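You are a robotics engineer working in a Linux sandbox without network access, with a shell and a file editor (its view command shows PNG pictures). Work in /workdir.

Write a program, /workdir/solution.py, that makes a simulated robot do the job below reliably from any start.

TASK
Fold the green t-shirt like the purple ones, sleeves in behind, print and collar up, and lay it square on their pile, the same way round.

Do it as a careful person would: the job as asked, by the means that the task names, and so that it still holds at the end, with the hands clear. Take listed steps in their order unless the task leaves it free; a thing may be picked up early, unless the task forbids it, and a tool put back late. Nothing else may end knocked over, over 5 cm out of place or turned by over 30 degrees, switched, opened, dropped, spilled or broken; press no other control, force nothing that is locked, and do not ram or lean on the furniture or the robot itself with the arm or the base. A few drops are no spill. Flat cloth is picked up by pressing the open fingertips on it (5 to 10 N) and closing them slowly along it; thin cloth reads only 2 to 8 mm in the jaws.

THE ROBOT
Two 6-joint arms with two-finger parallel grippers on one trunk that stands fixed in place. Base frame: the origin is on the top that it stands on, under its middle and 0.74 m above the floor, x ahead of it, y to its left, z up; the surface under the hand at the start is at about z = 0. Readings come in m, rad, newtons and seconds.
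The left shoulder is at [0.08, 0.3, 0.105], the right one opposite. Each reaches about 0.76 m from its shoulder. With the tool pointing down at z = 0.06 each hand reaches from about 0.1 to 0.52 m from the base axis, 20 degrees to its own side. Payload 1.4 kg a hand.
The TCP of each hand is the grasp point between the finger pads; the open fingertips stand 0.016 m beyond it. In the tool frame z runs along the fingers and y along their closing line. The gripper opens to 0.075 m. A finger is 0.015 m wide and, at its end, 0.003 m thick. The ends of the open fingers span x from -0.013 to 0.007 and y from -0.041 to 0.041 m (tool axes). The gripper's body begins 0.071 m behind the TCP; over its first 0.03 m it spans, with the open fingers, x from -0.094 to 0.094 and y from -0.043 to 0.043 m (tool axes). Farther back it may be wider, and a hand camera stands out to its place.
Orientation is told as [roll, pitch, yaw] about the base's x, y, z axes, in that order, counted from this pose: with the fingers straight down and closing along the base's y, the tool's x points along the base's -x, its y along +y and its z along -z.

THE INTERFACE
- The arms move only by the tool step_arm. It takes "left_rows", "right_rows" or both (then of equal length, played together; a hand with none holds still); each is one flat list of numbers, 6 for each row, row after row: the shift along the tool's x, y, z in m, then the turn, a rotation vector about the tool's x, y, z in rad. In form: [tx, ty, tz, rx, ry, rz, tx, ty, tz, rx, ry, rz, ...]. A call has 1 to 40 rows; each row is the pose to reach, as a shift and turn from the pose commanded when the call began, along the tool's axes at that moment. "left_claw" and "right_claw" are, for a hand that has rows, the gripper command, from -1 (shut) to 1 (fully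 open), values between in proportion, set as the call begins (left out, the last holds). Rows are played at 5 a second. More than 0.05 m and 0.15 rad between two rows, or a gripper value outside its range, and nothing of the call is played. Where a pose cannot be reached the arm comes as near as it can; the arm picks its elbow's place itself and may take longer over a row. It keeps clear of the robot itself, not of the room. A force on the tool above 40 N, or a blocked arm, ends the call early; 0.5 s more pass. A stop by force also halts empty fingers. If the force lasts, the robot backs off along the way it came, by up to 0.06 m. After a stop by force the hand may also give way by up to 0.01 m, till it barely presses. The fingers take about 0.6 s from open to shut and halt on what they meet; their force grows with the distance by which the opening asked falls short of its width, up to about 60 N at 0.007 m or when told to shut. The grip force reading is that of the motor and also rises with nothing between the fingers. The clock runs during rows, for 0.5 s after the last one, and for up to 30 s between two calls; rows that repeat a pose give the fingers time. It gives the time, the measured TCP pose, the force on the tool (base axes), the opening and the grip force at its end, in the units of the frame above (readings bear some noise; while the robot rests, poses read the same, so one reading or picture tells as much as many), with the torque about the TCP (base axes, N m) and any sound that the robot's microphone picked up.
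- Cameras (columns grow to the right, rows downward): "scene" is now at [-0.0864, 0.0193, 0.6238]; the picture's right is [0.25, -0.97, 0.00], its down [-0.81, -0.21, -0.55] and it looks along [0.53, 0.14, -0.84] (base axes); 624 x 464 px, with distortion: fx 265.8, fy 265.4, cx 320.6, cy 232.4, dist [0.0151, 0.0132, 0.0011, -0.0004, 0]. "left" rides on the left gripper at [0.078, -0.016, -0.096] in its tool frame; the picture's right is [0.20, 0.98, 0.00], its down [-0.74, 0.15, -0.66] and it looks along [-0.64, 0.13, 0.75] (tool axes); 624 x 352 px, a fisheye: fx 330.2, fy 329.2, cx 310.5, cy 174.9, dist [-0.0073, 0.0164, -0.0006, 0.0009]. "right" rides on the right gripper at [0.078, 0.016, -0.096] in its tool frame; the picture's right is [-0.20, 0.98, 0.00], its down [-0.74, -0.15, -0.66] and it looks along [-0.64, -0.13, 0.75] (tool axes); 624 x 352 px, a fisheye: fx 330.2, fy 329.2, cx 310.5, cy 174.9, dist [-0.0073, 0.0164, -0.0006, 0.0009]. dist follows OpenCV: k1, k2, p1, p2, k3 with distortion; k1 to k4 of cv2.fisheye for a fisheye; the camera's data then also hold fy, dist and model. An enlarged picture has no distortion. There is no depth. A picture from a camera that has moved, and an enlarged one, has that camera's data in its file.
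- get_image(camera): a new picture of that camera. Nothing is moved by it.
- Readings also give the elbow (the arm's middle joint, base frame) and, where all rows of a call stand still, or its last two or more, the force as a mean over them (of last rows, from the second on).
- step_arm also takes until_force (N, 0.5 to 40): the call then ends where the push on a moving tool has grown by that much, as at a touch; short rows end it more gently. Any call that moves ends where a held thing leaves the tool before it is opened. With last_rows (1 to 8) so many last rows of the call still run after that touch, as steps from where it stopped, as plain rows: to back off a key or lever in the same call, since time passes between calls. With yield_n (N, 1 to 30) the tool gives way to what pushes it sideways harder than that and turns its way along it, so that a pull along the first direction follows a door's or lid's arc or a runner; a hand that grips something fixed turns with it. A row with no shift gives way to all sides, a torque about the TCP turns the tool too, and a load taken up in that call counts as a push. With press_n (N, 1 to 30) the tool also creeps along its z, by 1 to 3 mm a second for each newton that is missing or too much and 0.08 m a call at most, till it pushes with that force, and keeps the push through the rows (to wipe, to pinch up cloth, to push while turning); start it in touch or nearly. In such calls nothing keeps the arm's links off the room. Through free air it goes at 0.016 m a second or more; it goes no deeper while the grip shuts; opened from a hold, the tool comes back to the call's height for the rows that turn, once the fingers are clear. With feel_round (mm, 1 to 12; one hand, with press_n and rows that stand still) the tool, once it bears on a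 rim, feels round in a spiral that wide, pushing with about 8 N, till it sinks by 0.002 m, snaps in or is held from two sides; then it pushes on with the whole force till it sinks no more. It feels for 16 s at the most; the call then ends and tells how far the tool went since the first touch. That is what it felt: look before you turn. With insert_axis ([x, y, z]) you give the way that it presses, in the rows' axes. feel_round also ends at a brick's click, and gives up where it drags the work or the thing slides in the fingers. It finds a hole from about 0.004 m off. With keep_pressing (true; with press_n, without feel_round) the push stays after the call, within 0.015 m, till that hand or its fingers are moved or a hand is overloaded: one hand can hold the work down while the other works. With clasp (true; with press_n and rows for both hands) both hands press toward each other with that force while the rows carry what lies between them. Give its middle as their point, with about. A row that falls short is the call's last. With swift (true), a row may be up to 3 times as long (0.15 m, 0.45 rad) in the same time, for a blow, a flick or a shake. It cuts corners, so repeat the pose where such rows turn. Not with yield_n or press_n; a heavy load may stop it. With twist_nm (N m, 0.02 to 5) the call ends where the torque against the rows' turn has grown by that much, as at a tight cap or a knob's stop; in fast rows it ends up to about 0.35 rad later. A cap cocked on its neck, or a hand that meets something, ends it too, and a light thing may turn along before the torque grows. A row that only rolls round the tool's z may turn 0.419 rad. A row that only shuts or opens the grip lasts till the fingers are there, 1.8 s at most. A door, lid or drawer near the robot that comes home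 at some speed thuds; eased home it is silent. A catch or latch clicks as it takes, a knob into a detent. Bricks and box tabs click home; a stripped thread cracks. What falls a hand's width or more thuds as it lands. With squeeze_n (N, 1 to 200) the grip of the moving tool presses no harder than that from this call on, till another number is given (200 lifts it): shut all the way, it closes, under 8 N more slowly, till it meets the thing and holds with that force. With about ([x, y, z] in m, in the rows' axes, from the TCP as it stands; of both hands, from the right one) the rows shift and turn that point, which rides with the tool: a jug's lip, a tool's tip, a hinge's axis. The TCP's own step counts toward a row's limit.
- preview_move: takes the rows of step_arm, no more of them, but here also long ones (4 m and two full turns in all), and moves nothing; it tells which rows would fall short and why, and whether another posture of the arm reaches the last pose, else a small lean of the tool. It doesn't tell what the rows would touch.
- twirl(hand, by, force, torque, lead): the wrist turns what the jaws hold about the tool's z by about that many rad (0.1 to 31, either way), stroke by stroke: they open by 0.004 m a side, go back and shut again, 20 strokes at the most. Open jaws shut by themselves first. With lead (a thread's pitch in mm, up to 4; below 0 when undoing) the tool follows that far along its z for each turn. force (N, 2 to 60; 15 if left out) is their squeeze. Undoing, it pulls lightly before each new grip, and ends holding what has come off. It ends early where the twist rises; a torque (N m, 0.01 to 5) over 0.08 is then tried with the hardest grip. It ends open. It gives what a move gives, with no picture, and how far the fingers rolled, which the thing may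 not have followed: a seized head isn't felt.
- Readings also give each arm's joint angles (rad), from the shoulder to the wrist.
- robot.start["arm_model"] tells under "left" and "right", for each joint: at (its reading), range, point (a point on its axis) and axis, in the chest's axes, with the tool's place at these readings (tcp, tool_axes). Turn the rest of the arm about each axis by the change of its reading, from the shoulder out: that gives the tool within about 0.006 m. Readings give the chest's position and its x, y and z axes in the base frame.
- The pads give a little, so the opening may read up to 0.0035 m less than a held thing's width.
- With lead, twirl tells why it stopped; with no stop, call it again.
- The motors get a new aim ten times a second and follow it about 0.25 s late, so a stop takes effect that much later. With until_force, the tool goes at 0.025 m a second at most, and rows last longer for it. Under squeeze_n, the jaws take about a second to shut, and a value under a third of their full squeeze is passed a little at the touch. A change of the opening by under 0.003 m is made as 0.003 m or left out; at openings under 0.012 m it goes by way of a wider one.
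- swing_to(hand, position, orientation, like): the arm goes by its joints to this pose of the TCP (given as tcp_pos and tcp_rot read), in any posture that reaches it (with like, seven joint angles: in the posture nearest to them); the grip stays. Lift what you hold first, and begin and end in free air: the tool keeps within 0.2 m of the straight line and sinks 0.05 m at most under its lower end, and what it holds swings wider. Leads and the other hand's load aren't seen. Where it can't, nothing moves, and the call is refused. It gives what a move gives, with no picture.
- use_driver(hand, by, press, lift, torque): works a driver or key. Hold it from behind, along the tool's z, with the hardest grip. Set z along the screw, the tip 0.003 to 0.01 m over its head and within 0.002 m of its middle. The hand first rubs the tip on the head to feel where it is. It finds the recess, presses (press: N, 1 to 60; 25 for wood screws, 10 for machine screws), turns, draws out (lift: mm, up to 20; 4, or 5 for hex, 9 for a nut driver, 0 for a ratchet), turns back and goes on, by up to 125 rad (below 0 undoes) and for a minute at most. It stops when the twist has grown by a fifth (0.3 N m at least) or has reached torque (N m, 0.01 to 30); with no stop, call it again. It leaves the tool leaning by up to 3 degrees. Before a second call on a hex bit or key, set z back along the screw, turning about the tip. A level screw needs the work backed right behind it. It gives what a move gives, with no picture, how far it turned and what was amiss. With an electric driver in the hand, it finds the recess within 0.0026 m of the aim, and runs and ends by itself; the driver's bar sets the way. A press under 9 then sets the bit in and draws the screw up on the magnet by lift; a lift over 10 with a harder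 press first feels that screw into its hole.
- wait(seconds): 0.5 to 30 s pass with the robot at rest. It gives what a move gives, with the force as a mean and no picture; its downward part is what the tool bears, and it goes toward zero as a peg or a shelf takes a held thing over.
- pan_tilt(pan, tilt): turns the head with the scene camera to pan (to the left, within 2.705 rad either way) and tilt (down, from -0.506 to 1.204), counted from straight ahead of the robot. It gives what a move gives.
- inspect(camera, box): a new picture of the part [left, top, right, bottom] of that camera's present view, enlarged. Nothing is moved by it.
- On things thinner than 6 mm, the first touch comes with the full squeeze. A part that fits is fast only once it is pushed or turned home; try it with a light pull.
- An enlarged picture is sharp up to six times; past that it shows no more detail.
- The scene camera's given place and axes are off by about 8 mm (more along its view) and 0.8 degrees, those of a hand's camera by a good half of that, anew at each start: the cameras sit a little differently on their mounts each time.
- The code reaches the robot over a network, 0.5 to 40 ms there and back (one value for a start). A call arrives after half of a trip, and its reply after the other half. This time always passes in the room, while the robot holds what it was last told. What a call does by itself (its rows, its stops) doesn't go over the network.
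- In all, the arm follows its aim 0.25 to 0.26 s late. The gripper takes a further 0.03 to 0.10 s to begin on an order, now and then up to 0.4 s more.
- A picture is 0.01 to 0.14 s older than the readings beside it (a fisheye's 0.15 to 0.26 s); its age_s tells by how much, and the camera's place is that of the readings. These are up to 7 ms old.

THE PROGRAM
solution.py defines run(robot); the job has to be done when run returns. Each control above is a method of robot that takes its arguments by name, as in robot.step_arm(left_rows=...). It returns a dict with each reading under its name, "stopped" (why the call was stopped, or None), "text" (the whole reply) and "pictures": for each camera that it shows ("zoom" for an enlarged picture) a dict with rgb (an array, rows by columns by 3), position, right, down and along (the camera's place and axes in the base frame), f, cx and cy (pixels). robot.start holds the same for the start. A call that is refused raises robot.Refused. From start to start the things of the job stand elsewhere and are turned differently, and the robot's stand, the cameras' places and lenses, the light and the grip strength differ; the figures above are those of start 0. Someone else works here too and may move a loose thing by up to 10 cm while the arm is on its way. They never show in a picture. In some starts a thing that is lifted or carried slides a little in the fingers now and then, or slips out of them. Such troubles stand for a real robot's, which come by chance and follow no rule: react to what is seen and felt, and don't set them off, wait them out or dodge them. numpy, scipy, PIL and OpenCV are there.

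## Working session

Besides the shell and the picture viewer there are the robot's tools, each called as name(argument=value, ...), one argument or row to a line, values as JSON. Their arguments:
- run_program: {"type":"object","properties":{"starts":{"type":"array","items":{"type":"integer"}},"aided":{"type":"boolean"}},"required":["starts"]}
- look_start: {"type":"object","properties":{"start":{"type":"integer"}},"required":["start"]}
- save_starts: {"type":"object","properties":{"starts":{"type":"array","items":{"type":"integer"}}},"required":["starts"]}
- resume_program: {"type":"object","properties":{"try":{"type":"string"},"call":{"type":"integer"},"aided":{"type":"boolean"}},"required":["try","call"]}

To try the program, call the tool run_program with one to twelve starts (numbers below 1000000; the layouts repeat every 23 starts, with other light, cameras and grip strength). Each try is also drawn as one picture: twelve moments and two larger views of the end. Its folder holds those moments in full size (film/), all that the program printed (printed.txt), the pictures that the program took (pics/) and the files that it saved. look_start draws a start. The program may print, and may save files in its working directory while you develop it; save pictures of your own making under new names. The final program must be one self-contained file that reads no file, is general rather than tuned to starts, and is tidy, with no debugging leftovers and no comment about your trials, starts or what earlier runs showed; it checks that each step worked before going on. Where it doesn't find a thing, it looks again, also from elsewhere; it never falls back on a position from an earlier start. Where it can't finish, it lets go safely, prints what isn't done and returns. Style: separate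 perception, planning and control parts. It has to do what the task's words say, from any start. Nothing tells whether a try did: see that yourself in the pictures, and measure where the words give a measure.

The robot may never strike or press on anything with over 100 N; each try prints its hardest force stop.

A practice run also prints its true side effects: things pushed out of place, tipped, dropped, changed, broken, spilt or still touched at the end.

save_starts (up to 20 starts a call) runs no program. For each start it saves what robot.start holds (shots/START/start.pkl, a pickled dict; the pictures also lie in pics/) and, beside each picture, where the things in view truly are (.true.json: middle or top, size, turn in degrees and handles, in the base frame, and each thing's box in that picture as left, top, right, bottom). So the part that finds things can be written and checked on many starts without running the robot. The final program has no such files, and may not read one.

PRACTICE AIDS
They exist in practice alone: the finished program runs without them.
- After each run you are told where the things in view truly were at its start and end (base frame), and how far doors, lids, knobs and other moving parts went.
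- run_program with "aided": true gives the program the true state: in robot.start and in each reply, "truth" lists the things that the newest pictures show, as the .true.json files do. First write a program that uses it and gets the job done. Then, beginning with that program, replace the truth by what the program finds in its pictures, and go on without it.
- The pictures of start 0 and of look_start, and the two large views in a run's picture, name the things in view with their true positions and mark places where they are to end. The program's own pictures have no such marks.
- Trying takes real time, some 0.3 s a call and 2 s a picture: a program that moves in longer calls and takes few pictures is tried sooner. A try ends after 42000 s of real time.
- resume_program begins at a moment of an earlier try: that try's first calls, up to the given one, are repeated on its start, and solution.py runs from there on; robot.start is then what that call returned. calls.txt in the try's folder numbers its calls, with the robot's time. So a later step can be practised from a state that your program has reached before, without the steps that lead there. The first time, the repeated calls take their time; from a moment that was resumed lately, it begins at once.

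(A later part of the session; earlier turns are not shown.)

```bash
cd /workdir/dev && cat src/5_job.py
```

```text
# --------------------------------------------------------------------------------------------------------- job

class Job:
    """The steps of the job. Each looks first, does what is still to do, and raises Trouble if that didn't work."""

    def __init__(self, robot):
        self.robot, self.rig = robot, Rig(robot)
        self.arms = self.rig.arms
        self.hands = {s: HandCamera(robot, arm) for s, arm in self.arms.items()}
        self.head = self.shirt = self.pile = None
        self.folded = []

    def steps(self):
        return [("find the shirts", self.survey),
                *((f"fold the {s} {flap.name} in", partial(self.fold_flap, flap, s)) for flap in FLAPS for s in SIDES[::-1]),
                ("smooth the sides", self.smooth_sides),
                ("fold the shirt in half", self.fold_in_half),
                ("turn it like the pile", self.turn_round),
                ("lay it on the pile", self.lay_on_pile),
                ("square it on the pile", self.check_result)]

    def survey(self, attempt):
        """Find the shirts, and calibrate the cameras and the arms on the flat one."""
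        for s, arm in self.arms.items():
            arm.swing(PARK[s])
        gauge, fingers = ShirtGauge(), {s: [] for s in SIDES}
        self.head = HeadCamera(self.robot, pan=(0.1, -0.35, 0.55, 0.1)[attempt])
        self.head.learn(gauge, self.see_shirt())
        shirt = self.see_shirt()
        for gap in (0.02, 0.06):
            self.rig.play({s: [arm.sent] * 4 for s, arm in self.arms.items()}, gap=gap)
            for s, camera in self.hands.items():
                fingers[s].append(camera.picture())
        for s, camera in self.hands.items():
            pics = []
            for p in viewpoints(shirt, s):
                self.rig.move({s: p}, gap=Rig.WIDEST)
                self.rig.rest()
                pics.append(camera.picture())
            self.rig.park([s])
            camera.learn(gauge, shirt, fingers[s], pics)
        self.rig.rest()
        log("ERRS", {s: (self.arms[s].chain.error.round(5).tolist(), c.error.round(5).tolist()) for s, c in self.hands.items()})  #D
        self.see_shirt()
        if max(np.linalg.norm(self.shirt.at(u, 0) - shirt.at(u, 0)) for u in (0, SHIRT_LENGTH)) > 0.004:
            raise Trouble("the green shirt was moved while the hands looked at it")
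        self.see_pile()

    def see_shirt(self):
        self.shirt, share = fit_shirt(self.green_outline(), self.folded)
        log("SHIRT", mm(self.shirt.o), "%.1f" % math.degrees(self.shirt.yaw), share)  #D
        if share < 0.5:
            raise Trouble("the green shirt doesn't lie flat and in full view")
        return self.shirt

    def green_outline(self):
        view = self.head.view()
        return view.outline(view.masks["green"])

    def see_pile(self):
        self.pile = self.head.box("purple", 0.008, 0.03)

    def see_packet(self, base=0.0):
        return self.head.box("green", base + 0.004, base + 0.016)

    def see_strip(self):
        view = self.head.view(0.005)
        self.shirt = fit_strip(view.outline(view.masks["green"]), self.shirt)
        log("STRIP", where(), widths(self.shirt))  #D
        return view, self.shirt

    def pinch(self, grasps, force, stages=1, replan=None):
        """Pinch corners, guided by the hands' cameras."""
        landing = dict(grasps)
        seen = {s: g.corner for s, g in grasps.items()}  #D
        self.rig.approach({s: g.at() for s, g in grasps.items()}, max(g.span for g in grasps.values()))
        for tolerance in (0.005, 0.007, 0.012):
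            self.rig.land({s: g.at() for s, g in landing.items()}, force)
            for s, g in landing.items():
                g.corner = g.find(self.hands[s].view(g.thickness), g.corner)
                log("TIP", where(), s, mm((g.corner - seen[s])[:2]), mm(Frame(g.at(), azimuth(g.direction)).local(self.arms[s].pos)), "z", mm(self.arms[s].pos[2] - tip_drop(self.arms[s].R, self.arms[s].gap)))  #D
            landing = {s: g for s, g in landing.items() if g.miss(self.arms[s].pos) > tolerance}
            if not landing:
                return self.rig.shut(grasps, force, stages)
            self.rig.move({s: np.r_[self.arms[s].pos + (0.016 + 2 * g.thickness) * UP, g.turn] for s, g in landing.items()})
            if replan and any(g.miss(self.arms[s].pos) > 0.01 for s, g in landing.items()):
                replan()
        raise Trouble("the fingers don't get to the corner")

    def between_hands(self, frame):
        """The middle between the hands in a frame, and half their distance."""
        left, right = (self.arms[s].pos for s in SIDES)
        return *frame.local((left + right) / 2), np.linalg.norm(left - right) / 2

    def fold_flap(self, flap, side, attempt):
        sign, arm, view = SIGN[side], self.arms[side], self.head.view()
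        self.shirt = shirt = fit_shirt(view.outline(view.masks["green"]), self.folded)[0]
        log("SHIRT", mm(shirt.o), "%.1f" % math.degrees(shirt.yaw))  #D
        crease = Frame(shirt.at(SHIRT_LENGTH, sign * (FOLD_LINE + flap.roll[side])), shirt.yaw - sign * flap.lean)
        corner, outward, bite = shirt.at(flap.u, sign * flap.v), sign * crease.v, 0.026 + 0.006 * attempt
        find = partial(TopView.tip, toward=shirt.yaw + sign * flap.toward)
        grasp = Grasp(find, find(view, corner - 0.04 * outward, radius=0.11), flap.aside * crease.u - bite * outward,
                      azimuth(outward), 0.035 + 0.003 * attempt, 0.002)
        plan = partial(orient, arm, grasp, crease.yaw, flap.tilt, self.pile)
        self.pinch({side: plan()}, 7.0, replan=plan)
        u, v = crease.local(corner + arm.pos - grasp.corner)
        log("HELD", side, mm(shirt.local(grasp.corner)), mm([u, v]))  #D
        end = crease.at(u + flap.pull[side], -v, arm.pos[2] + flap.height + 0.006 * (len(self.folded) == 3)) + np.clip(grasp.corner - corner, -0.012, 0.012)
        rise = list(np.linspace(arm.pose, shifted(arm.pose, flap.lift[side] * (UP - 0.1 * outward)), 3)[1:])
        self.rig.follow({side: rise + arch(rise[-1], pose(end, crease.yaw, flap.tilt + 0.05, shirt.yaw), abs(v) * V["arch"])})
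        log("LAIDF", mm(crease.local(arm.pos)), mm(arm.pos[2] - end[2]))  #D
        self.rig.release({side: -0.028 * outward})
        self.rig.park([side])
        if Shape(self.green_outline(), crease).side(min(u, -0.05), sign) > 0.03:
            raise Trouble(f"the {flap.name} still lies outside")
        self.folded.append(side)
        self.see_pile()

    def smooth_sides(self, attempt):
        """Stroke cloth that still stands up along a side over toward the middle."""
        for side, sign in SIGN.items():
            for height in (0.024, 0.016):
                strip = self.see_strip()[1]
                u, bulge = max(strip.uv[strip.uv[:, 0] > SHIRT_LENGTH / 2] * [1, sign], key=lambda point: point[1])
                log("BULGE", side, mm([u, bulge]))  #D
                if bulge < FOLD_LINE + 0.018:
                    break
                way = (bulge + 0.035, 0.1), (bulge + 0.035, height), (0.04, height), (0.04, 0.1)
                self.rig.move(*({side: pose(strip.at(u - 0.03, sign * v, z), strip.yaw - sign * RIGHT_ANGLE, 0.15, strip.yaw)}
                                for v, z in way), speed=0.12, gap=0.06)
                self.rig.park([side])

    def fold_in_half(self, attempt):
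        view, strip = self.see_strip()
        grasps, twist = {}, rad(145)
        if strip.end(0, 1) < SHIRT_LENGTH - 0.05:
            raise NotDone("the shirt no longer lies stretched out")
        self.rig.move(mirrored(strip, 0.13, 0.17, 0.1, rad(110), 0.5, rad(110)), speed=0.2)
        for s, sign in SIGN.items():
            out = strip.yaw + sign * (3 * RIGHT_ANGLE - twist)
            find = partial(TopView.tip, toward=out)
            grasp = Grasp(find, find(view, strip.at(0.01, sign * FOLD_LINE)), -(V["abite"] + 0.003 * attempt) * unit(out),
                          out, 0.046, 0.006)
            grasps[s] = orient(self.arms[s], grasp, strip.yaw - sign * twist, 0.56, self.pile, least_tilt=0.4)
        self.pinch(grasps, 6.0, stages=2)
        held, v, half = self.between_hands(strip)
        log("SPAN", mm([held, v, half]))  #D
        half, twist, high = half + V["ataut"], rad(35), V["az"]
        peel = ((0.04, 0.035, rad(135), 0.56, rad(140)), (0.075, 0.07, rad(100), 0.52, rad(125)),
                (0.13, high, rad(65), 0.45, rad(115)), (0.25, high, twist, 0.45, rad(95)))
        self.rig.move(*(mirrored(strip.moved(0, v), half, *key) for key in peel), speed=0.12)
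        self.rig.check_held(SIDES)
        green = strip.local(self.head.view().green)
        ends = sorted(green[np.abs(green[:, 1] - k) < 0.005, 0].max(initial=0) for k in np.linspace(-0.08, 0.08, 9))
        length = np.clip(ends[-3], SHIRT_LENGTH - 0.02, SHIRT_LENGTH + 0.02)
        hem, end = strip.moved(length, v / 2 + strip.middle(SHIRT_LENGTH - 0.04) - 0.004), -V["short"] - (held - 0.025) / 2
        log("ENDS", mm(ends))  #D
        lay = ((-0.13, high, twist, 0.45, 1.2), (end - 0.02, 0.07, twist, 0.5, 0.9),
               (end + V["past"], 0.045, twist, 0.5, 0.8), (end, 0.024, twist, 0.5, 0.8))
        self.rig.move(*(mirrored(hem, half, *key) for key in lay), speed=0.15)
        log("LAID", mm(self.between_hands(hem)))  #D
        self.rig.release({s: V["bsweep"] * unit(hem.yaw + sign * (RIGHT_ANGLE - twist)) for s, sign in SIGN.items()})
        self.rig.park()
        if self.see_packet().length > SHIRT_LENGTH / 2 + 0.05:
            raise NotDone("the collar didn't come to lie on the hem")

    def turn_round(self, attempt):
        place = np.array([0.33, min(0.0, self.pile.o[1] - 0.33), 0.0])
        for _ in range(5):
            packet = self.see_packet()
            angle = wrap(-packet.yaw - RIGHT_ANGLE) + RIGHT_ANGLE
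            if abs(angle) < rad(10) and np.linalg.norm(packet.o - place) < 0.04:
                return
            angle = angle / math.ceil(abs(angle) / rad(110)) * 1.02
            diagonal = wrap(4 * (packet.yaw + angle / 2 - rad(45))) / 4 + RIGHT_ANGLE - angle / 2
            self.rig.slide({s: pose(packet.o + sign * 0.1 * unit(diagonal), diagonal - RIGHT_ANGLE, -sign * 0.15, diagonal)
                            for s, sign in SIGN.items()}, packet.o, place, angle)
            self.rig.park()
        raise NotDone("the folded shirt doesn't follow the fingers")

    def lay_on_pile(self, attempt):
        packet = self.see_packet()
        if attempt and np.linalg.norm(packet.o - self.pile.o) < 0.1:
            return
        if np.abs(packet.size - self.pile.size).max() > 0.05:
            raise NotDone("the shirt has come unfolded")
        if attempt:
            self.turn_round(attempt)
            packet = self.see_packet()
        self.see_pile()
        self.take_packet(packet, attempt)
        load = Load(self.arms["right"].chain, packet, *self.between_hands(packet))
        log("SPAN", mm(self.between_hands(packet)))  #D
        self.hoist(packet, load)
        self.drape(load)

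    def take_packet(self, packet, attempt):
        """Pinch shoulder and hem together at both corners of the packet's open end."""
        top_short = np.clip(packet.logo[0] - PRINT_TO_NECK + packet.length / 2 - 0.014, 0.0, 0.012)
        bite, view = V["tbite"] + max(top_short, 0.006 * attempt), self.head.view(0.006)
        cloth = Shape(view.green, packet)
        for s in SIDES[::-1]:
            sign = SIGN[s]
            side, hem = (cloth.side(u - packet.length / 2, sign) for u in (0.04, 0.006))
            v = min(side - 0.022, np.clip(hem - 0.018, 0.068, V["tv"])) - 0.004 * attempt
            log("HEMV", s, mm(hem), mm(side))  #D
            find = partial(TopView.corner, yaw=packet.yaw, sign=sign, inward=side - v)
            corner = find(view, packet.at(-packet.length / 2, sign * v))
            grasp = Grasp(find, corner, bite * packet.u, packet.yaw + math.pi, bite + 0.012, 0.005)
            grasp.turn = pitched(packet, s, corner, Load.PITCH, 0.15)[3:]
            self.pinch({s: grasp}, 7.0, stages=3)
            if s == "right":
                self.rig.move({s: pitched(packet, s, self.arms[s].pos + 0.012 * UP, Load.PITCH, 0.6)})

    def hoist(self, packet, load):
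        """Lift the open end a little, see that all is well, and then lift it till the packet hangs."""
        upright, leaning = ((load.PITCH, 0.25), (load.PITCH, 0.5)), ((0.6, 0.25), (0.6, 0.55))
        key = partial(load.hands, packet.moved(load.u, 0))
        self.rig.move(key(0.01, 0.06, *upright), speed=0.12)
        green, view = self.head.view().green, self.head.view(0.03)
        log("LIFTED", mm(np.percentile(packet.local(green)[:, 0], 0.3) + packet.length / 2))  #D
        hem_missed = np.percentile(packet.local(green)[:, 0], 0.3) < 0.028 - packet.length / 2
        pile_moved = np.sum(self.pile.beyond(view.xy[view.masks["purple"]]) > 0.03) * view.cell ** 2 > 0.001
        log("PILEOUT", mm(np.percentile(self.pile.beyond(view.xy[view.masks["purple"]]), 98)))  #D
        if hem_missed or pile_moved:
            self.rig.move(key(-0.01, 0.022, *upright), speed=0.1)
            self.rig.release({s: -0.035 * packet.u for s in SIDES})
            raise Trouble("the hem stayed on the table" if hem_missed else "the pile was moved")
        self.rig.move(key(0.07, 0.15, *upright), key(0.17, PILE_TOP + load.length + 0.04, *leaning), speed=0.15)
        self.rig.rest(1.0)
        peek(self, "hang")  #D
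        self.rig.check_held(SIDES)

    def drape(self, load):
        """Set the hanging fold down at the pile's far edge, and draw the held end to the near edge."""
        low, twist = PILE_TOP + 0.022, rad(70)
        steep, sloping, flat = ((V["sp"], 0.3), (1.2, 0.85)), ((1.0, 0.2, twist), (1.1, 0.85)), ((0.5, 0.12, twist), (0.85, 0.85))
        for tries_left in (2, 1, 0):
            pile, high, far, near = self.pile, PILE_TOP + load.length, V["far"], V["near"] - load.length
            key = partial(load.hands, pile)
            midway = key((far + near) / 2, (high + low) / 2 + 0.02, *sloping)
            self.rig.move(key(0.02, high + 0.04, *steep), key(far, high + 0.025, *steep), speed=0.15)
            self.rig.move(key(far, high - 0.025, *steep), speed=0.1)
            self.rig.move(midway, key(near + 0.008, low + 0.03, *flat), key(near, low, *flat), speed=0.12)
            self.rig.check_held(SIDES)
            end, stray = self.far_end(load)
            if abs(stray) < V["mtol"] or not tries_left:
                break
            self.rig.move(midway, key(far - 0.02, high, *steep), speed=0.12)
            load.slant += np.clip(stray / (load.length - 0.05), -0.12, 0.12)
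        back = max(end - 0.12, 0.6 * (0.11 - end))
        if back > 0.004:
            self.rig.move(key(near - min(back, 0.02), low, *flat), speed=0.05)
        left, right = (np.r_[self.arms[s].pos[:2], low] for s in SIDES)

        def swept(share, height):
            return {"left": pitched(pile, "left", left - 0.04 * share * pile.u + height * UP, 0.5 - 0.3 * share, 0.12, twist),
                    "right": pitched(pile, "right", right - share * (0.035 * pile.u + 0.02 * pile.v) + height * UP,
                                     0.85 - 0.3 * share, 0.85)}

        self.rig.move(swept(0.1, 0.0), gap=0.024, squeeze_n=200)
        self.rig.move(swept(1.0, 0.0), swept(1.2, 0.03), swept(1.0, 0.08), speed=0.12)
        self.rig.move({"right": pose([0.35, -0.05, 0.16], 1.0, 0.5, 0.7)})

    def far_end(self, load):
        """Where the middle of the held shirt's far end lies on the pile; in its place if that can't be seen."""
        with suppress(Trouble):
            laid = Shape(self.head.footprint("green", PILE_TOP + 0.004, PILE_TOP + 0.02)[0], self.pile)
            log("DRAPED", "slant", mm(load.slant), "ends", mm([laid.end(v, 1) for v in (0.06, 0, -0.06)]), "mid", mm([laid.middle(u) for u in (0.02, 0.05, 0.08)]), "hands", mm(self.between_hands(self.pile)[1] - load.v))  #D
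            end = np.mean([laid.end(v, 1) for v in (0.06, 0.0, -0.06)])
            return end, np.mean([laid.middle(end - back) for back in (0.04, 0.06, 0.08)])
        return self.pile.length / 2, 0.0

    def check_result(self, attempt):
        self.rig.move({"left": pose([0.22, 0.58, 0.18], 0.3, 0.25, 1.0), "right": PARK["right"]})
        packet = self.see_packet(PILE_TOP)
        overhead(self)  #D
        off = np.abs(self.pile.local(packet.corners()) - self.pile.local(self.pile.corners())).max()
        log("RESULT", mm(self.pile.local(packet.o)), "%.1f" % math.degrees(packet.yaw - self.pile.yaw), mm(packet.size), "off", mm(off), "out", mm(packet.sticks_out))  #D
        if off > 0.025 or np.abs(packet.size - self.pile.size).max() > 0.025 or packet.sticks_out > 0.015:
            raise NotDone(f"its corners lie up to {off * 100:.1f} cm off the pile's, "
                          f"and cloth sticks out by {packet.sticks_out * 100:.1f} cm")


def perform(job, step, tries=4):
    """Do a step, again after trouble; gives None, or why it couldn't be done."""
    for attempt in range(tries):
        try:
            return step(attempt)
        except (Trouble, NotDone, job.robot.Refused) as failure:
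            log("FAIL", attempt, repr(failure))  #D
            job.rig.withdraw()
            if isinstance(failure, NotDone) or attempt == tries - 1:
                return failure


def run(robot):
    job = Job(robot)
    steps = job.steps()
    for k, (_, step) in enumerate(steps):
        failure = perform(job, step)
        if failure:
            print(f"Not done: {'; '.join(name for name, _ in steps[k:])} ({failure}).")
            return
    print("The green shirt lies folded on the pile.")
```

```bash
cd /workdir/dev && cat src/1_geometry.py src/4_control.py
```

```text
"""Fold the green t-shirt like the purple ones and lay it square on their pile.

The shirt lies face down. Its sleeves and sides are folded in, its collar half is peeled over onto its hem half,
the packet is turned on the table to face like the pile, and both hands lift it by its open end and drape it there.
"""
import math
import re
from collections import namedtuple
from contextlib import suppress
from functools import partial
from itertools import product

import cv2
import numpy as np
from scipy.optimize import least_squares
from scipy.spatial import cKDTree
from scipy.spatial.transform import Rotation
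LOG = open("log.txt", "w", buffering=1)  #D
def log(*a): print(*a, file=LOG)  #D
def mm(x): return np.round(np.asarray(x) * 1000).astype(int).tolist()  #D

# ---------------------------------------------------------------------------------------------------- geometry

SIDES = ("left", "right")
SIGN = {"left": 1, "right": -1}
RIGHT_ANGLE = math.pi / 2
UP = np.array([0.0, 0.0, 1.0])
DOWN = np.diag([-1.0, 1.0, -1.0])  # the tool's axes with the fingers straight down
TIP = np.array([-0.003, 0.0, 0.016])  # the fingertips in the tool frame
rad = math.radians


class Trouble(Exception):
    """A move or a look went wrong; the step may be tried again."""


class NotDone(Exception):
    """A step can't be finished."""


def unit(angle):
    return np.array([math.cos(angle), math.sin(angle), 0.0])


def azimuth(vector):
    return math.atan2(vector[1], vector[0])


def wrap(angle):
    return (angle + math.pi) % (2 * math.pi) - math.pi


def rot(vector):
    return cv2.Rodrigues(np.asarray(vector, float))[0]


def rotvec(R):
    return Rotation.from_matrix(R).as_rotvec()


def pose(point, yaw, tilt=0.0, toward=0.0):
    """A hand's pose: the fingertips' place, the yaw, and how far the fingers lean toward x and y."""
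    return np.r_[point, yaw, tilt * unit(toward)[:2]]


def shifted(p, by):
    return np.r_[p[:3] + by, p[3:]]


def tool_axes(p):
    return rot([p[5], -p[4], 0]) @ rot(p[3] * UP) @ DOWN


def to_pose(point, R, near_yaw):
    p = pose(point, near_yaw, math.acos(np.clip(-R[2, 2], -1, 1)), azimuth(R[:, 2]))
    p[3] -= azimuth(tool_axes(p).T @ R[:, 0])
    return p


def tip_drop(R, gap):
    """How far the lowest corner of the fingertips lies below their middle."""
    return np.abs(R[2, :2]) @ [0.01, gap / 2]


class Frame:
    """A place on the table: u runs away from the collar, v to the left of that."""

    def __init__(self, origin, yaw):
        self.o, self.yaw = np.r_[origin[:2], 0.0], yaw
        self.u, self.v = unit(yaw), unit(yaw + RIGHT_ANGLE)

    def at(self, u, v, z=0.0):
        return self.o + u * self.u + v * self.v + z * UP

    def moved(self, u, v):
        return Frame(self.at(u, v), self.yaw)

    def local(self, points):
        d = np.asarray(points, float)[..., :2] - self.o[:2]
        return np.stack([d @ self.u[:2], d @ self.v[:2]], -1)


class Chain:
    """The kinematics of one arm, up to the fingertips."""
    LEAST_ELBOW = 0.5

    def __init__(self, model, chest):
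        self.live = [i for i, a in enumerate(model["axis"]) if np.linalg.norm(a) > 0.5]
        self.at, self.range, self.axis, self.point = (
            np.array([model[key][i] for i in self.live], float) for key in ("at", "range", "axis", "point"))
        self.axis /= np.linalg.norm(self.axis, axis=1)[:, None]
        self.point += chest
        self.tool = Rotation.from_matrix(np.array(model["tool_axes"]).T).as_matrix()
        self.tip = np.array(model["tcp"]) + chest + self.tool @ TIP
        self.error = np.zeros(9)  # of the six joints' readings, and of the arm's place

    def forward(self, q, error=None):
        """The fingertips' place, the tool's axes, and how each joint shifts and turns them."""
        error = self.error if error is None else error
        R, t = np.eye(3), error[6:]
        axes, points = [], []
        for a, p, d in zip(self.axis, self.point, q + error[:6] - self.at):
            axes.append(R @ a)
            points.append(R @ p + t)
            turn = rot(a * d)
            t = t + R @ (p - turn @ p)
            R = R @ turn
        tip = R @ self.tip + t
        return tip, R @ self.tool, np.cross(axes, tip - np.array(points)), np.array(axes)

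    def tcp(self, q):
        """The pose that the robot itself takes its tool to have."""
        p, R = self.forward(q, np.zeros(9))[:2]
        return p - R @ TIP, R

    def bearing(self, point):
        return azimuth(point[:3] - self.point[0])

    def radius(self, point):
        return np.linalg.norm(point[:2] - self.point[0, :2])

    def rough_yaw(self, q):
        return q[[0, 5]] @ self.axis[[0, 5], 2]

    def nearest(self, goal, q=None):
        """Joint angles for a pose, its place before its turn, and the distance and angle by which they miss it."""
        if q is None:
            q = self.at.copy()
            q[[0, 5]] = np.diff([0, self.bearing(goal), goal[3]]) * self.axis[[0, 5], 2]
        lo, hi = self.range[:, 0] + 0.06, self.range[:, 1] - 0.06
        lo[2] = self.LEAST_ELBOW
        q, wanted = np.clip(q, lo, hi), tool_axes(goal)
        for _ in range(60):
            p, R, shifts, turns = self.forward(q)
            off, turned = goal[:3] - p, rotvec(wanted @ R.T)
            J = np.vstack([shifts.T, 0.02 * turns.T])
            while True:
                dq = np.linalg.solve(J.T @ J + 2e-5 * np.eye(6), J.T @ np.r_[off, 0.02 * turned])
                stuck = ((q <= lo) & (dq < 0)) | ((q >= hi) & (dq > 0))
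                if not stuck.any():
                    break
                J[:, stuck] = 0
            step = np.abs(dq).max()
            if step < 3e-4:
                break
            q = np.clip(q + dq * min(1, 0.3 / step), lo, hi)
        return q, np.linalg.norm(off), np.linalg.norm(turned)


# ----------------------------------------------------------------------------------------------------- control

class Arm:
    """One arm's readings, and joint aims that allow for its soft and sticky joints."""
    PLAY = np.array([0.007, 0.02, 0.017, 0.019, 0.015, 0.013])  # the angles by which friction holds the joints back
    STIFFNESS = np.array([80.0, 80.0, 80.0, 10.0, 10.0, 10.0])

    def __init__(self, robot, side):
        self.robot, self.side = robot, side
        self.chain = Chain(robot.start["arm_model"][side], np.array(robot.start["chest position"]))
        self.read(robot.start)
        self.sent = self.q

    def read(self, reply):
        self.q = np.array(reply[self.side + "_joint angles"])[self.chain.live]
        self.pos, self.R = self.chain.forward(self.q)[:2]
        self.pose = to_pose(self.pos, self.R, self.chain.rough_yaw(self.q))
        self.gap, self.force = reply[self.side + "_finger_gap"], reply[self.side + "_ft_force"]

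    def rows(self, aims):
        p0, R0 = self.chain.tcp(self.sent)
        return [float(v) for p, R in map(self.chain.tcp, aims) for v in np.r_[R0.T @ (p - p0), rotvec(R0.T @ R)]]

    def reaches(self, aims):
        return "fall short" not in self.robot.preview_move(**{self.side + "_rows": self.rows(aims)})["text"]

    def joints(self, path):
        qs = [self.q]
        for goal in path:
            qs.append(self.chain.nearest(goal, qs[-1])[0])
        return qs[1:]

    def pushing(self, q, force):
        """The joint aim that makes the fingertips push down with a force from a posture."""
        give = self.chain.forward(q)[2] @ (-force * UP) / self.STIFFNESS
        return q + give + np.clip(3 * give, -self.PLAY, self.PLAY)

    def aims(self, wanted, push=0.0, hold=2):
        """Joint aims that lead the wanted angles by the joints' friction, and may end in a downward push."""
        lead = np.clip(self.sent - self.q, -self.PLAY, self.PLAY)
        aims = []
        for before, q in zip([self.q] + wanted, wanted):
            lead = np.clip(lead + 5 * (q - before), -self.PLAY, self.PLAY)
            aims.append(q + lead)
        if push:
            aims += [self.pushing(wanted[-1], push)] * hold
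        return [np.clip(q, self.chain.range[:, 0] + 0.025, self.chain.range[:, 1] - 0.025) for q in aims]

    def swing(self, goal):
        """Go to a pose by the joints; after that the commanded pose is known again."""
        q = self.chain.nearest(goal)[0]
        p, R = self.chain.tcp(q)
        like = np.zeros(7)
        like[self.chain.live] = q
        reply = self.robot.swing_to(hand=self.side, position=p.tolist(), like=like.tolist(),
                                    orientation=Rotation.from_matrix(R @ DOWN).as_euler("xyz").tolist())
        self.read(reply)
        self.sent = self.q if reply["stopped"] else q


class Rig:
    """Moves of one hand or of both in step."""
    ROW_TIME = 0.2
    WIDEST, SHUT, EMPTY = 0.075, 0.012, 0.0005  # openings
    TOUCH = 11.0  # the upward force beyond which a sinking hand has met the table

    def __init__(self, robot):
        self.robot = robot
        self.arms = {s: Arm(robot, s) for s in SIDES}

    def play(self, aims, gap=None, **options):
        """Send joint aims as rows, split where a step would be too long."""
        rows = {s: [self.arms[s].sent] for s in aims}
        for goals in zip(*aims.values()):
            parts = 1
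            for s, q in zip(aims, goals):
                (p0, R0), (p1, R1) = map(self.arms[s].chain.tcp, (rows[s][-1], q))
                parts = max(parts, np.linalg.norm(p1 - p0) / 0.047, np.linalg.norm(rotvec(R0.T @ R1)) / 0.14)
            for s, q in zip(aims, goals):
                rows[s] += list(np.linspace(rows[s][-1], q, math.ceil(parts) + 1)[1:])
        for first in range(1, max(map(len, rows.values())), 40):
            for s, qs in rows.items():
                options[s + "_rows"] = self.arms[s].rows(qs[first:first + 40])
                if gap is not None:
                    options[s + "_claw"] = 2 * min(gap / self.WIDEST, 1.0) - 1
            reply = self.robot.step_arm(**options)
            short = max(map(float, re.findall(r"short by ([0-9.]+) m", reply["text"])), default=0.0)
            failure = reply["stopped"] or (short > 0.006 and "a hand fell short of its place")
            for s, arm in self.arms.items():
                arm.read(reply)
                if s in rows:
                    arm.sent = arm.q if failure else rows[s][first:first + 40][-1]
            played(self, reply, aims)  #D
            if failure:
                raise Trouble(failure)

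    def follow(self, paths, **options):
        """Take the hands along paths, and see that those which carry cloth arrive."""
        self.play({s: self.arms[s].aims(self.arms[s].joints(path)) for s, path in paths.items()}, **options)
        for _ in range(4):
            late = [s for s, path in paths.items()
                    if self.arms[s].gap < self.SHUT and np.linalg.norm(self.arms[s].pos - path[-1][:3]) > 0.025]
            if not late:
                return
            log("LATE", late)  #D
            self.play({s: [self.arms[s].sent] * 3 for s in late})
        raise Trouble("a hand is held back")

    def move(self, *keys, speed=0.22, **options):
        """Straight lines through keys, each of which gives a pose for the same hands."""
        paths = {s: [self.arms[s].pose] for s in keys[0]}
        for key in keys:
            change = np.array([key[s] - path[-1] for s, path in paths.items()])
            n = max(1, np.linalg.norm(change[:, :3], axis=1).max() / (speed * self.ROW_TIME),
                    np.linalg.norm(change[:, 3:], axis=1).max() / 0.13)
            for s, path in paths.items():
                path += list(np.linspace(path[-1], key[s], math.ceil(n) + 1)[1:])
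        self.follow({s: path[1:] for s, path in paths.items()}, **options)

    def rest(self, seconds=0.5):
        reply = self.robot.wait(seconds=seconds)
        for arm in self.arms.values():
            arm.read(reply)

    def raised(self, sides, height):
        return {s: shifted(self.arms[s].pose, height * UP) for s in sides}

    def park(self, sides=SIDES):
        self.move({s: PARK[s] for s in sides})

    def approach(self, poses, gap):
        self.move(*({s: shifted(p, height * UP) for s, p in poses.items()} for height in (0.085, 0.045)),
                  gap=gap, squeeze_n=200)

    def land(self, poses, force):
        """Lower the hands by steps until they touch, then press."""
        sides = list(poses)
        for height, speed in ((0.022, 0.07), (0.008, 0.028), (-0.001, 0.025)):
            self.move({s: shifted(poses[s], height * UP) for s in sides}, speed=speed)
            sides = [s for s in sides if self.arms[s].force[2] < self.TOUCH]
            if not sides:
                break
        self.play({s: self.arms[s].aims([self.arms[s].q], force) for s in poses})

    def shut(self, grasps, force, stages):
        """Close the pressing fingers while the hands move so that the inner fingers stay where they stand."""
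        begin = {s: self.arms[s].pos for s in grasps}
        for share in np.arange(1, stages + 1) / stages:
            aims = {}
            for s, g in grasps.items():
                point = begin[s] - g.direction * (share * g.span / 2 + 0.004 * (stages - 1))
                aims[s] = self.arms[s].aims(self.arms[s].joints([np.r_[point, g.turn]]), force, 4)[1:]
            self.play(aims, gap=(1 - share) * g.span, squeeze_n=60)
        log("PINCH", where(), [self.arms[s].gap for s in grasps], "moved", [mm((begin[s] - self.arms[s].pos) @ g.direction) for s, g in grasps.items()])  #D
        self.check_held(grasps)

    def check_held(self, sides):
        if any(self.arms[s].gap < self.EMPTY for s in sides):
            raise Trouble("the fingers are empty")

    def release(self, sweeps):
        """Open the fingers and sweep them out of the cloth before they rise."""
        def swept(share, height):
            return {s: shifted(self.arms[s].pose, share * way + height * UP) for s, way in sweeps.items()}

        self.move(swept(0.4, 0.0), gap=0.026, squeeze_n=200)
        self.move(swept(0.7, 0.003), swept(1.0, 0.03), swept(1.0, 0.08), speed=0.12)

    def slide(self, poses, centre, to, angle):
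        """Press the fingertips on the cloth, and turn and shift it on the table."""
        self.approach(poses, 0.02)
        self.land({s: shifted(p, 0.005 * UP) for s, p in poses.items()}, 3.0)
        self.follow({s: turning(shifted(p, (self.arms[s].pos[2] - 0.006) * UP), centre, to, angle)
                     for s, p in poses.items()})
        self.move(self.raised(poses, 0.07), speed=0.12)

    def withdraw(self):
        """After a failure: set down what is held, let go, and take the hands out of the way."""
        def set_down():
            held = {s: np.r_[a.pos[:2], min(a.pos[2], PILE_TOP + 0.02), a.pose[3:]]
                    for s, a in self.arms.items() if a.gap < self.SHUT}
            if held:
                self.move(held, speed=0.1)

        def let_go():
            self.play({s: [a.sent] * 2 for s, a in self.arms.items()}, gap=0.035, squeeze_n=200)

        def rise():
            self.move({s: np.r_[a.pos[:2], max(a.pos[2], 0.13), a.pose[3:]] for s, a in self.arms.items()}, speed=0.12)

        for action in (set_down, let_go, rise, *(partial(self.arms[s].swing, PARK[s]) for s in SIDES[::-1])):
            with suppress(Trouble, self.robot.Refused):
                action()
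```

```bash
cd /workdir/dev && cat src/2_perception.py; cat dbg.py; cat rep.sh; cat ed.py
```

```text
# -------------------------------------------------------------------------------------------------- perception

# Half the outline of the flat shirt as (u, v), from the middle of its neck round to the hem's corner.
HALF_SHIRT = np.array([(0.0, 0.0), (-0.003, 0.03), (-0.016, 0.057), (-0.004, 0.075), (0.031, 0.165), (0.099, 0.279),
                       (0.112, 0.281), (0.204, 0.223), (0.188, 0.1825), (0.484, 0.1825)])
SHIRT_LENGTH, SHIRT_HALF = HALF_SHIRT[-1]
PRINT_TO_NECK = 0.155
FOLD_LINE = 0.097  # from the shirt's middle to where a side is folded over
CLOTH = 0.003  # the height of flat cloth
PILE_TOP = 0.042
GREEN = np.array([0.25, 0.443, 0.307])  # the shares of red, green and blue in the shirt's colour


def axes_of(pic):
    return np.c_[pic["right"], pic["down"], pic["along"]]


def placed(pic, position, axes):
    return dict(pic, position=position, right=axes[:, 0], down=axes[:, 1], along=axes[:, 2])


def fisheye_gain(pic, angle):
    return 1 + sum(k * angle ** (2 * i + 2) for i, k in enumerate(pic["dist"]))


def project(pic, points):
    d = points - np.asarray(pic["position"])
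    depth = np.maximum(d @ pic["along"], 1e-3)
    x, y = d @ pic["right"] / depth, d @ pic["down"] / depth
    if pic.get("model") == "fisheye":
        r = np.hypot(x, y) + 1e-9
        s = np.arctan(r) * fisheye_gain(pic, np.arctan(r)) / r
        x, y = x * s, y * s
    elif pic.get("dist") is not None:
        k1, k2, p1, p2, k3 = pic["dist"]
        r2 = np.minimum(x * x + y * y, 4.0)
        s = 1 + k1 * r2 + k2 * r2 ** 2 + k3 * r2 ** 3
        x, y = x * s + 2 * p1 * x * y + p2 * (r2 + 2 * x * x), y * s + p1 * (r2 + 2 * y * y) + 2 * p2 * x * y
    return np.stack([pic["cx"] + pic["f"] * x, pic["cy"] + pic.get("fy", pic["f"]) * y], -1)


def morph(mask, operation, size):
    return cv2.morphologyEx(mask.astype(np.uint8), operation, np.ones((size, size), np.uint8)) > 0


def colour_masks(rgb):
    """Where a picture is green and purple, once the camera's colour cast is taken out."""
    greenest = rgb[rgb[..., 1] > 0.38 * (rgb.sum(axis=2) + 15)]
    if len(greenest) > 300:
        colour = np.median(greenest, axis=0)
        rgb = rgb * GREEN * colour.sum() / colour
    r, g, b = np.moveaxis(rgb, -1, 0) / (rgb.sum(axis=2) + 15)
    return {"green": morph((g - r > 0.07) & (g - b > 0.05), cv2.MORPH_OPEN, 3),
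            "purple": morph((b - g > 0.075) & (r - g > 0.01), cv2.MORPH_OPEN, 3)}


def smoothed(pic):
    return cv2.GaussianBlur(np.asarray(pic["rgb"], np.float32), (0, 0), 0.7)


def sample(pic, points):
    """The colours that a picture shows at a grid of points."""
    px = project(pic, points).astype(np.float32)
    return cv2.remap(smoothed(pic), px[..., 0], px[..., 1], cv2.INTER_LINEAR)


def edge_rays(pic):
    """Rays, in a fisheye's or an undistorted camera's axes, to the green cloth's edge where no dark finger hides it."""
    rgb = smoothed(pic)
    green, light = colour_masks(rgb)["green"], rgb.sum(axis=2)
    if not green.any():
        raise Trouble("the green shirt is not in view")
    hidden = morph(morph((light < 0.75 * np.median(light[green])) & ~green, cv2.MORPH_OPEN, 5), cv2.MORPH_DILATE, 15)
    hidden = np.pad(hidden[3:-3, 3:-3], 3, constant_values=True)
    px = np.vstack(cv2.findContours(green.astype(np.uint8), cv2.RETR_EXTERNAL, cv2.CHAIN_APPROX_NONE)[0])[:, 0]
    xy = (px[~hidden[px[:, 1], px[:, 0]]][::8] - (pic["cx"], pic["cy"])) / (pic["f"], pic.get("fy", pic["f"]))
    r = np.linalg.norm(xy, axis=1, keepdims=True) + 1e-9
    angle = np.arctan(r)
    for _ in range(6 * (pic.get("model") == "fisheye")):
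        angle = r / fisheye_gain(pic, angle)
    return np.c_[xy / r * np.sin(angle), np.cos(angle)]


def largest(mask):
    """The contour of a mask's largest piece."""
    found = cv2.findContours(mask.astype(np.uint8), cv2.RETR_EXTERNAL, cv2.CHAIN_APPROX_NONE)[0]
    contour = max(found, key=cv2.contourArea, default=[])
    if len(contour) < 40:
        raise Trouble("the cloth is not in view")
    return contour


class TopView:
    """A picture laid out on a level plane, as seen from above."""

    def __init__(self, pic, area, z=CLOTH, cell=0.0015):
        self.cell = cell
        self.xy = np.stack(np.meshgrid(*(np.arange(*ends, cell) for ends in area), indexing="ij"), -1)
        self.rgb = sample(pic, np.dstack([self.xy, np.full(self.xy.shape[:2], z)]))
        self.masks = colour_masks(self.rgb)
        self.green = self.xy[self.masks["green"]]

    def outline(self, mask):
        columns, rows = largest(mask)[:, 0].T
        return self.xy[rows, columns]

    def garment(self, colour):
        """Masks of the largest piece of a colour together with its print, and of the print alone."""
        mask = self.masks[colour]
        hull = cv2.fillConvexPoly(np.zeros(mask.shape, np.uint8), cv2.convexHull(largest(mask)), 1) > 0
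        pale = self.rgb.min(axis=2)
        ground = np.median(pale[mask & hull])
        white = hull & (pale > ground + max(45, 0.55 * (np.percentile(pale[hull], 99) - ground)))
        white = morph(white & ~mask, cv2.MORPH_OPEN, 5)
        return hull & (mask | morph(white, cv2.MORPH_DILATE, 49)), white

    def tip(self, around, toward, radius=0.06):
        """The point, a little inside the green cloth near a place, that lies farthest toward an azimuth."""
        depth = cv2.distanceTransform(self.masks["green"].astype(np.uint8), cv2.DIST_L2, 5) * self.cell
        points = self.xy[(depth > 0.004) & (np.linalg.norm(self.xy - around[:2], axis=2) < radius)]
        if len(points) > 50:
            reach = points @ unit(toward)[:2]
            tip = points[reach > reach.max() - 0.002].mean(axis=0)
            if np.linalg.norm(tip - around[:2]) < radius - 0.005:
                return np.r_[tip, 0.0]
        raise Trouble("the cloth's corner doesn't show")

    def corner(self, around, yaw, sign, inward):
        """The place on the near end of green cloth, which runs along an azimuth, at a distance from its left (sign 1) or right side."""
        cloth = Shape(self.green, Frame(around, yaw))
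        v = sign * (cloth.side(0.04, sign) - inward)
        return cloth.at(-cloth.end(v, -1), v)


class Shape(Frame):
    """An outline together with the frame in which it is measured."""

    def __init__(self, outline, frame):
        super().__init__(frame.o, frame.yaw)
        self.outline, self.uv = outline, frame.local(outline)

    def side(self, u, sign):
        """How far the outline reaches to the left (sign 1) or right (-1) at u."""
        return self.reach(sign * self.uv[:, 1], self.uv[:, 0] - u)

    def end(self, v, sign):
        """How far the outline reaches along u (sign 1) or against it (-1) at v."""
        return self.reach(sign * self.uv[:, 0], self.uv[:, 1] - v)

    def middle(self, u):
        return (self.side(u, 1) - self.side(u, -1)) / 2

    @staticmethod
    def reach(along, across):
        near = np.abs(across) < 0.005
        if not near.any():
            raise Trouble("the shirt has not the shape that it should have")
        return along[near].max()


class Box(Shape):
    """A folded shirt: the rectangle that fits it, with u toward the end that its print lies nearest to."""

    def __init__(self, outline, logo):
        centre, size, angle = cv2.minAreaRect((outline * 1000).astype(np.float32))
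        quarters = round((azimuth(logo * 1000 - centre) - rad(angle)) / RIGHT_ANGLE)
        guess = np.r_[np.r_[centre, np.roll(size, quarters)] / 1000, rad(angle) + quarters * RIGHT_ANGLE]

        def misfit(x):
            return (np.abs(Frame(x, x[4]).local(outline)) - x[2:4] / 2).max(axis=1)

        x = least_squares(misfit, guess, loss="soft_l1", f_scale=0.003).x
        super().__init__(outline, Frame(x, wrap(x[4])))
        self.length, self.width = self.size = x[2:4]
        self.sticks_out, self.logo = self.beyond(outline).max(), self.local(logo)

    def beyond(self, points):
        return (np.abs(self.local(points)) - self.size / 2).max(axis=1)

    def corners(self):
        return np.array([self.at(*self.size * (a, b) / 2) for a in (-1, 1) for b in (-1, 1)])


def shirt_outline(folded=(), step=0.002):
    """Points along the flat shirt's outline; a side is named once with its hem's corner folded in, twice with its sleeve too."""
    hem = (SHIRT_LENGTH, FOLD_LINE)
    stages = HALF_SHIRT, np.vstack([HALF_SHIRT[:-1], hem]), np.vstack([HALF_SHIRT[:4], (0.008, FOLD_LINE), hem])
    left, right = (stages[folded.count(s)] for s in SIDES)
    polygon = np.vstack([left, right[:0:-1] * [1, -1]])
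    return np.vstack([np.linspace(a, b, max(1, int(np.linalg.norm(b - a) / step)), endpoint=False)
                      for a, b in zip(polygon, np.roll(polygon, -1, 0))])


def fit_shirt(outline, folded=()):
    """The flat shirt's frame, and the share of an outline's points that fit it."""
    tree = cKDTree(shirt_outline(folded))
    model, seen = tree.data @ [1, 1j], outline[::2] @ [1, 1j]
    fits = []
    for yaw in np.arange(8) * math.pi / 4:
        a = np.exp(1j * yaw)
        b = seen.mean() - a * model.mean()
        for k in range(60):
            local = (seen - b) / a
            dist, index = tree.query(np.c_[local.real, local.imag])
            w = 1 / (1 + (dist / max(0.004, 0.05 * 0.85 ** k)) ** 2) ** 2
            m0, s0 = np.average(model[index], weights=w), np.average(seen, weights=w)
            a = np.sum(w * (seen - s0) * np.conj(model[index] - m0)) / np.sum(w * abs(model[index] - m0) ** 2)
            if k < 20 or folded:
                a /= abs(a)
            b = s0 - a * m0
        fits.append((Frame(np.array([b.real, b.imag]), float(np.angle(a))), np.mean(dist < 0.006)))
    return max(fits, key=lambda fit: fit[1])


def fit_strip(outline, rough):
    """The shirt with its sleeves folded in: its frame starts at the neck and runs midway between its sides."""
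    shape = Shape(outline, rough)
    us = np.arange(0.035, SHIRT_LENGTH / 2, 0.02) - shape.end(0, -1)
    slope, offset = np.polyfit(us, [shape.middle(u) for u in us], 1)
    axis = Frame(rough.at(0, offset), rough.yaw + math.atan(slope))
    u, v = axis.local(outline).T
    peak_u, peak_v = HALF_SHIRT[2]
    peaks = [u[np.abs(v - sign * peak_v) < 0.03].min() for sign in (1, -1)]
    return Shape(outline, axis.moved(np.mean(peaks) - peak_u, 0))


class ShirtGauge:
    """The flat shirt as a pattern by which cameras are calibrated."""

    def __init__(self):
        self.tree = cKDTree(shirt_outline(step=0.0005))
        along = np.roll(self.tree.data, -1, 0) - self.tree.data
        self.normals = along[:, ::-1] * [1, -1] / np.linalg.norm(along, axis=1)[:, None]

    def misfit(self, frame, rays, position, axes):
        """By how many of their standard errors a camera's rays miss the edge of the shirt that lies in a frame."""
        rays = rays @ axes.T
        drop = np.maximum(-rays[:, 2], 0.05)
        distance = (position[2] - CLOTH) / drop
        uv = frame.local(position + rays * distance[:, None])
        miss, index = self.tree.query(uv)
        normals = self.normals[index]
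        glance = np.hypot(1, np.sum(normals * frame.local(frame.o + rays), axis=1) / drop)
        outward = np.sign(np.sum((uv - self.tree.data[index]) * normals, axis=1))
        return outward * miss / np.hypot(0.001, 0.003 * distance * glance)


def calibrate(misfit, spread):
    """The errors, of known spreads, that best explain a set of measurements of which some are wrong."""
    def residuals(x, scale):
        r = misfit(x * spread)
        return np.r_[0.2 * scale * np.sign(r) * np.sqrt(np.log1p((r / scale) ** 2)), x]

    x = np.zeros(len(spread))
    for scale in (20.0, 5.0, 1.5):
        x = least_squares(residuals, x, args=(scale,), max_nfev=12).x
    log("CAL", mm(x * spread), "%.2f" % np.median(np.abs(misfit(x * spread))))  #D
    if np.median(np.abs(misfit(x * spread))) > 1.8:
        raise Trouble("the views of the green shirt don't agree")
    return x * spread


class HeadCamera:
    """The scene camera, with the error of its mount worked out from the shirt's shape."""
    TABLE = ((-0.05, 0.8), (-0.85, 0.85))
    SPREAD = np.r_[0.008, 0.008, 0.012, [0.012] * 3, 0.05, 0.05, 0.1]  # of its place and turn, and of the shirt's

    def __init__(self, robot, pan):
        self.robot, self.error = robot, np.zeros(6)
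        robot.pan_tilt(pan=pan, tilt=1.0)
        self.whole = robot.get_image(camera="scene")["pictures"]["scene"]
        view = TopView(self.whole, self.TABLE, cell=0.003)
        cloth = np.vstack([view.outline(mask) for mask in view.masks.values()])
        self.area = np.c_[cloth.min(axis=0) - 0.1, cloth.max(axis=0) + 0.1]

    def picture(self):
        """An enlarged picture of the work area, with the camera's data corrected."""
        px = project(self.whole, np.array([[x, y, 0] for x in self.area[0] for y in self.area[1]]))
        px = np.clip(px, 0, np.array(self.whole["rgb"].shape[1::-1]) - 1)
        reply = self.robot.inspect(camera="scene", box=[int(v) for v in np.r_[px.min(axis=0), px.max(axis=0)]])
        looked(reply)  #D
        pic = reply["pictures"]["zoom"]
        return placed(pic, pic["position"] + self.error[:3], rot(self.error[3:]) @ axes_of(pic))

    def learn(self, gauge, frame):
        pic = self.picture()
        rays = edge_rays(pic)
        self.error = calibrate(lambda x: gauge.misfit(Frame(frame.at(*x[6:8]), frame.yaw + x[8]), rays,
                                                      pic["position"] + x[:3], rot(x[3:6]) @ axes_of(pic)), self.SPREAD)[:6]
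        log("EYE", self.error.round(5).tolist())  #D

    def view(self, z=CLOTH):
        return TopView(self.picture(), self.area, z)

    def footprint(self, colour, low, high):
        """The outline of a garment whose sides stand between two heights, and the middle of its print, if it shows."""
        pic = self.picture()
        lower, upper = (TopView(pic, self.area, z) for z in (low, high))
        mask, white = upper.garment(colour)
        logo = np.median(upper.xy[white], axis=0) if white.sum() * upper.cell ** 2 > 0.0008 else None
        return lower.outline(lower.garment(colour)[0] & mask), logo

    def box(self, colour, low, high):
        outline, logo = self.footprint(colour, low, high)
        if logo is None:
            raise Trouble(f"the {colour} shirt's print doesn't show")
        box = Box(outline, logo)
        log("BOX", colour, mm(box.o[:2]), "yaw %.1f" % math.degrees(box.yaw), mm(box.size), "out", mm(box.sticks_out), "logo", mm(box.logo))  #D
        return box


class HandCamera:
    """A hand's camera; its views of the fingertips and of the flat shirt give its own errors and those of its arm."""
    # of the joints' readings, of the fingertips' place at the start, and of the camera's place and turn
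    SPREAD = np.r_[0.02, 0.005, 0.005, [0.06] * 3, 0.012, 0.012, 0.004, [0.005] * 3, [0.008] * 3]

    def __init__(self, robot, arm):
        self.robot, self.arm = robot, arm
        pic = robot.start["pictures"][arm.side]
        self.place, self.axes, self.error = (pic["position"] - arm.pos) @ arm.R, arm.R.T @ axes_of(pic), np.zeros(6)

    def riding(self, tip, R, error):
        """The camera's place and axes for a pose of the hand."""
        return tip + R @ (self.place + error[:3]), R @ self.axes @ rot(error[3:])

    def picture(self):
        arm = self.arm
        pic = self.robot.get_image(camera=arm.side)["pictures"][arm.side]
        log("WRIST", where(), arm.side)  #D
        return dict(placed(pic, *self.riding(arm.pos, arm.R, self.error)), q=arm.q, gap=arm.gap)

    def view(self, height):
        """The cloth round the fingertips, on the plane at a height above them."""
        arm = self.arm
        area = np.c_[arm.pos[:2] - 0.09, arm.pos[:2] + 0.09]
        return TopView(self.picture(), area, arm.pos[2] - tip_drop(arm.R, arm.gap) + height, cell=0.001)

    def pixels(self, pic, points, error):
        """Where a picture shows points that ride with the hand."""
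        return project(placed(pic, *self.riding(np.zeros(3), np.eye(3), error)), points)

    def fingertips(self, pics):
        """The fingertips in the hand's axes and as pixels: what is darker in one of two pictures with different openings."""
        light = [cv2.GaussianBlur(np.log(np.sum(pic["rgb"], axis=2) + 20.0), (0, 0), 1.0) for pic in pics]
        change = light[1] - light[0] - np.median(light[1] - light[0])
        found = []
        for pic, darker in zip(pics, (change, -change)):
            for sign in (-1, 1):
                tip = np.array([0.01, sign * (pic["gap"] / 2 + 0.0015), 0.0])
                x, y = self.pixels(pic, tip, np.zeros(6)).astype(int) - (36, 40)
                patch = darker[y:y + 90, x:x + 72]
                with suppress(Trouble):
                    finger = largest(patch > max(0.15, 0.45 * np.percentile(patch, 97)))[:, 0]
                    top = finger[:, 1].min()
                    found.append(np.r_[tip, x + finger[finger[:, 1] <= top + 3, 0].mean(), y + top])
        return np.split(np.reshape(found, (-1, 5)), [3], axis=1)

    def learn(self, gauge, frame, finger_pics, shirt_pics):
        chain, (tips, px) = self.arm.chain, self.fingertips(finger_pics)
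        views = [(pic["q"], edge_rays(pic)) for pic in shirt_pics]

        def arm_error(x):
            return np.r_[x[:6], x[6:9] + chain.tip - chain.forward(chain.at, np.r_[x[:6], 0, 0, 0])[0]]

        def misfit(x):
            error = arm_error(x)
            edges = [gauge.misfit(frame, rays, *self.riding(*chain.forward(q, error)[:2], x[9:])) for q, rays in views]
            return np.concatenate(edges + [(self.pixels(finger_pics[0], tips, x[9:]) - px).ravel() / 2] * 10)

        x = calibrate(misfit, self.SPREAD)
        chain.error, self.error = arm_error(x), x[9:]



import sys, traceback
NECKS = [(0.088,0.047),(0.106,0.025),(0.093,-0.005),(0.077,0.047),(0.081,-0.033),(0.101,0.018),(0.084,0.036),(0.081,0.028),(0.092,0.043),(0.094,0.024),(0.144,-0.384),(0.102,-0.05),(0.087,-0.013),(0.084,0.043),(0.075,-0.033),(0.094,0.059),(0.094,0.014),(0.093,-0.028),(0.087,0.073),(0.088,-0.01),(0.088,0.063),(0.078,-0.027),(0.099,0.03)]
TAG = [None]
def stack():
    f, out = sys._getframe(1), []
    while f: out.append(f.f_code.co_name); f = f.f_back
    return out[:out.index("perform")] if "perform" in out else out[:out.index("run")]
def where(): return TAG[0] or stack()[-1]
def looked(reply):
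    T = reply.get("truth", []); t = [t for t in T if "green" in t["name"]]
    t = t[0] if t else dict(own_corners=[], neck=0, top_z=0, lies_open=0, centre=0)
    log("LOOK", "pile" if "see_pile" in stack() else where(), "own", mm(t["own_corners"]), "neck", t["neck"], "top", t["top_z"], "open", t["lies_open"], "centre", t["centre"], "size", t.get("size"),
        "purple", [(mm(t["centre"][:2]), t["yaw"] - 90) for t in T if "purple" in t["name"]])
def peek(job, tag):
    if tag in V.get("peek", ""): TAG[0] = tag; job.head.picture(); TAG[0] = None
def widths(S):
    try: return [(mm(S.side(u, 1)), mm(S.side(u, -1))) for u in np.arange(0.04, 0.48, 0.07)]
    except Trouble: return None
def played(rig, r, aims):
    extra = [l for l in r['text'].split('\n') if not (l.startswith(('left_', 'right_', 'chest', 'head', 'clock')) or 'joints allow' in l)]
    names = [n for n in stack() if n not in ("play", "played", "follow", "move")] or ["-"]
    log(" ", names[-1], names[0], 't=%.1f' % r['clock'], r['stopped'] or '', *['| %s %s F %s gap %.4f' % (s[0], mm(rig.arms[s].pos), r[s + '_ft_force'], r[s + '_finger_gap']) for s in aims], *extra)
real_run = run
def run(robot):
    t = [t for t in robot.start.get("truth", []) if "green" in t["name"]]
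    k = int(np.argmin([np.linalg.norm(np.array(t[0]["neck"][:2]) - x) for x in NECKS])) if t else None
    if k is not None: V.update(variant(k))
    log("V", k, V)
    try: real_run(robot)
    except Exception as e: log(traceback.format_exc()); print("ERR", repr(e)[:120])

def overhead(job):
    import pickle
    job.rig.move({"left": np.r_[job.pile.at(0, 0, 0.26), -RIGHT_ANGLE, 0.62, 0.7]}, gap=0.004); job.rig.rest()
    pic = job.hands["left"].picture(); r = job.robot.get_image(camera="left")
    pickle.dump(dict(pic=pic, pile=(job.pile.o, job.pile.yaw), truth=r.get("truth")), open("over.pkl", "wb"))
    job.rig.move({"left": pose([0.22, 0.58, 0.18], 0.3, 0.25, 1.0)})
bash four.sh $1 $2;  bash lg.sh $1 "^PINCH lay\|^FAIL.*Trou\|^LIFTED\|^RESULT\|^HEMV\|^DRAPED\|^STRIP fold_in$3" 120; grep -h "^LOOK check" ../runs/$1_*/log.txt | sed 's/.*top//' | cut -c1-6 | tr -d '\n'
def sub(f,a,b):
    s=open(f).read(); assert s.count(a)==1,(f,a,s.count(a)); open(f,'w').write(s.replace(a,b))
def cut(f,a,b,new):
    s=open(f).read(); i=s.index(a); j=s.index(b,i) if b else len(s); open(f,'w').write(s[:i]+new+s[j:])
G,P,L,C,J=['/workdir/dev/src/'+n+'.py' for n in ('1_geometry','2_perception','3_planning','4_control','5_job')]
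```

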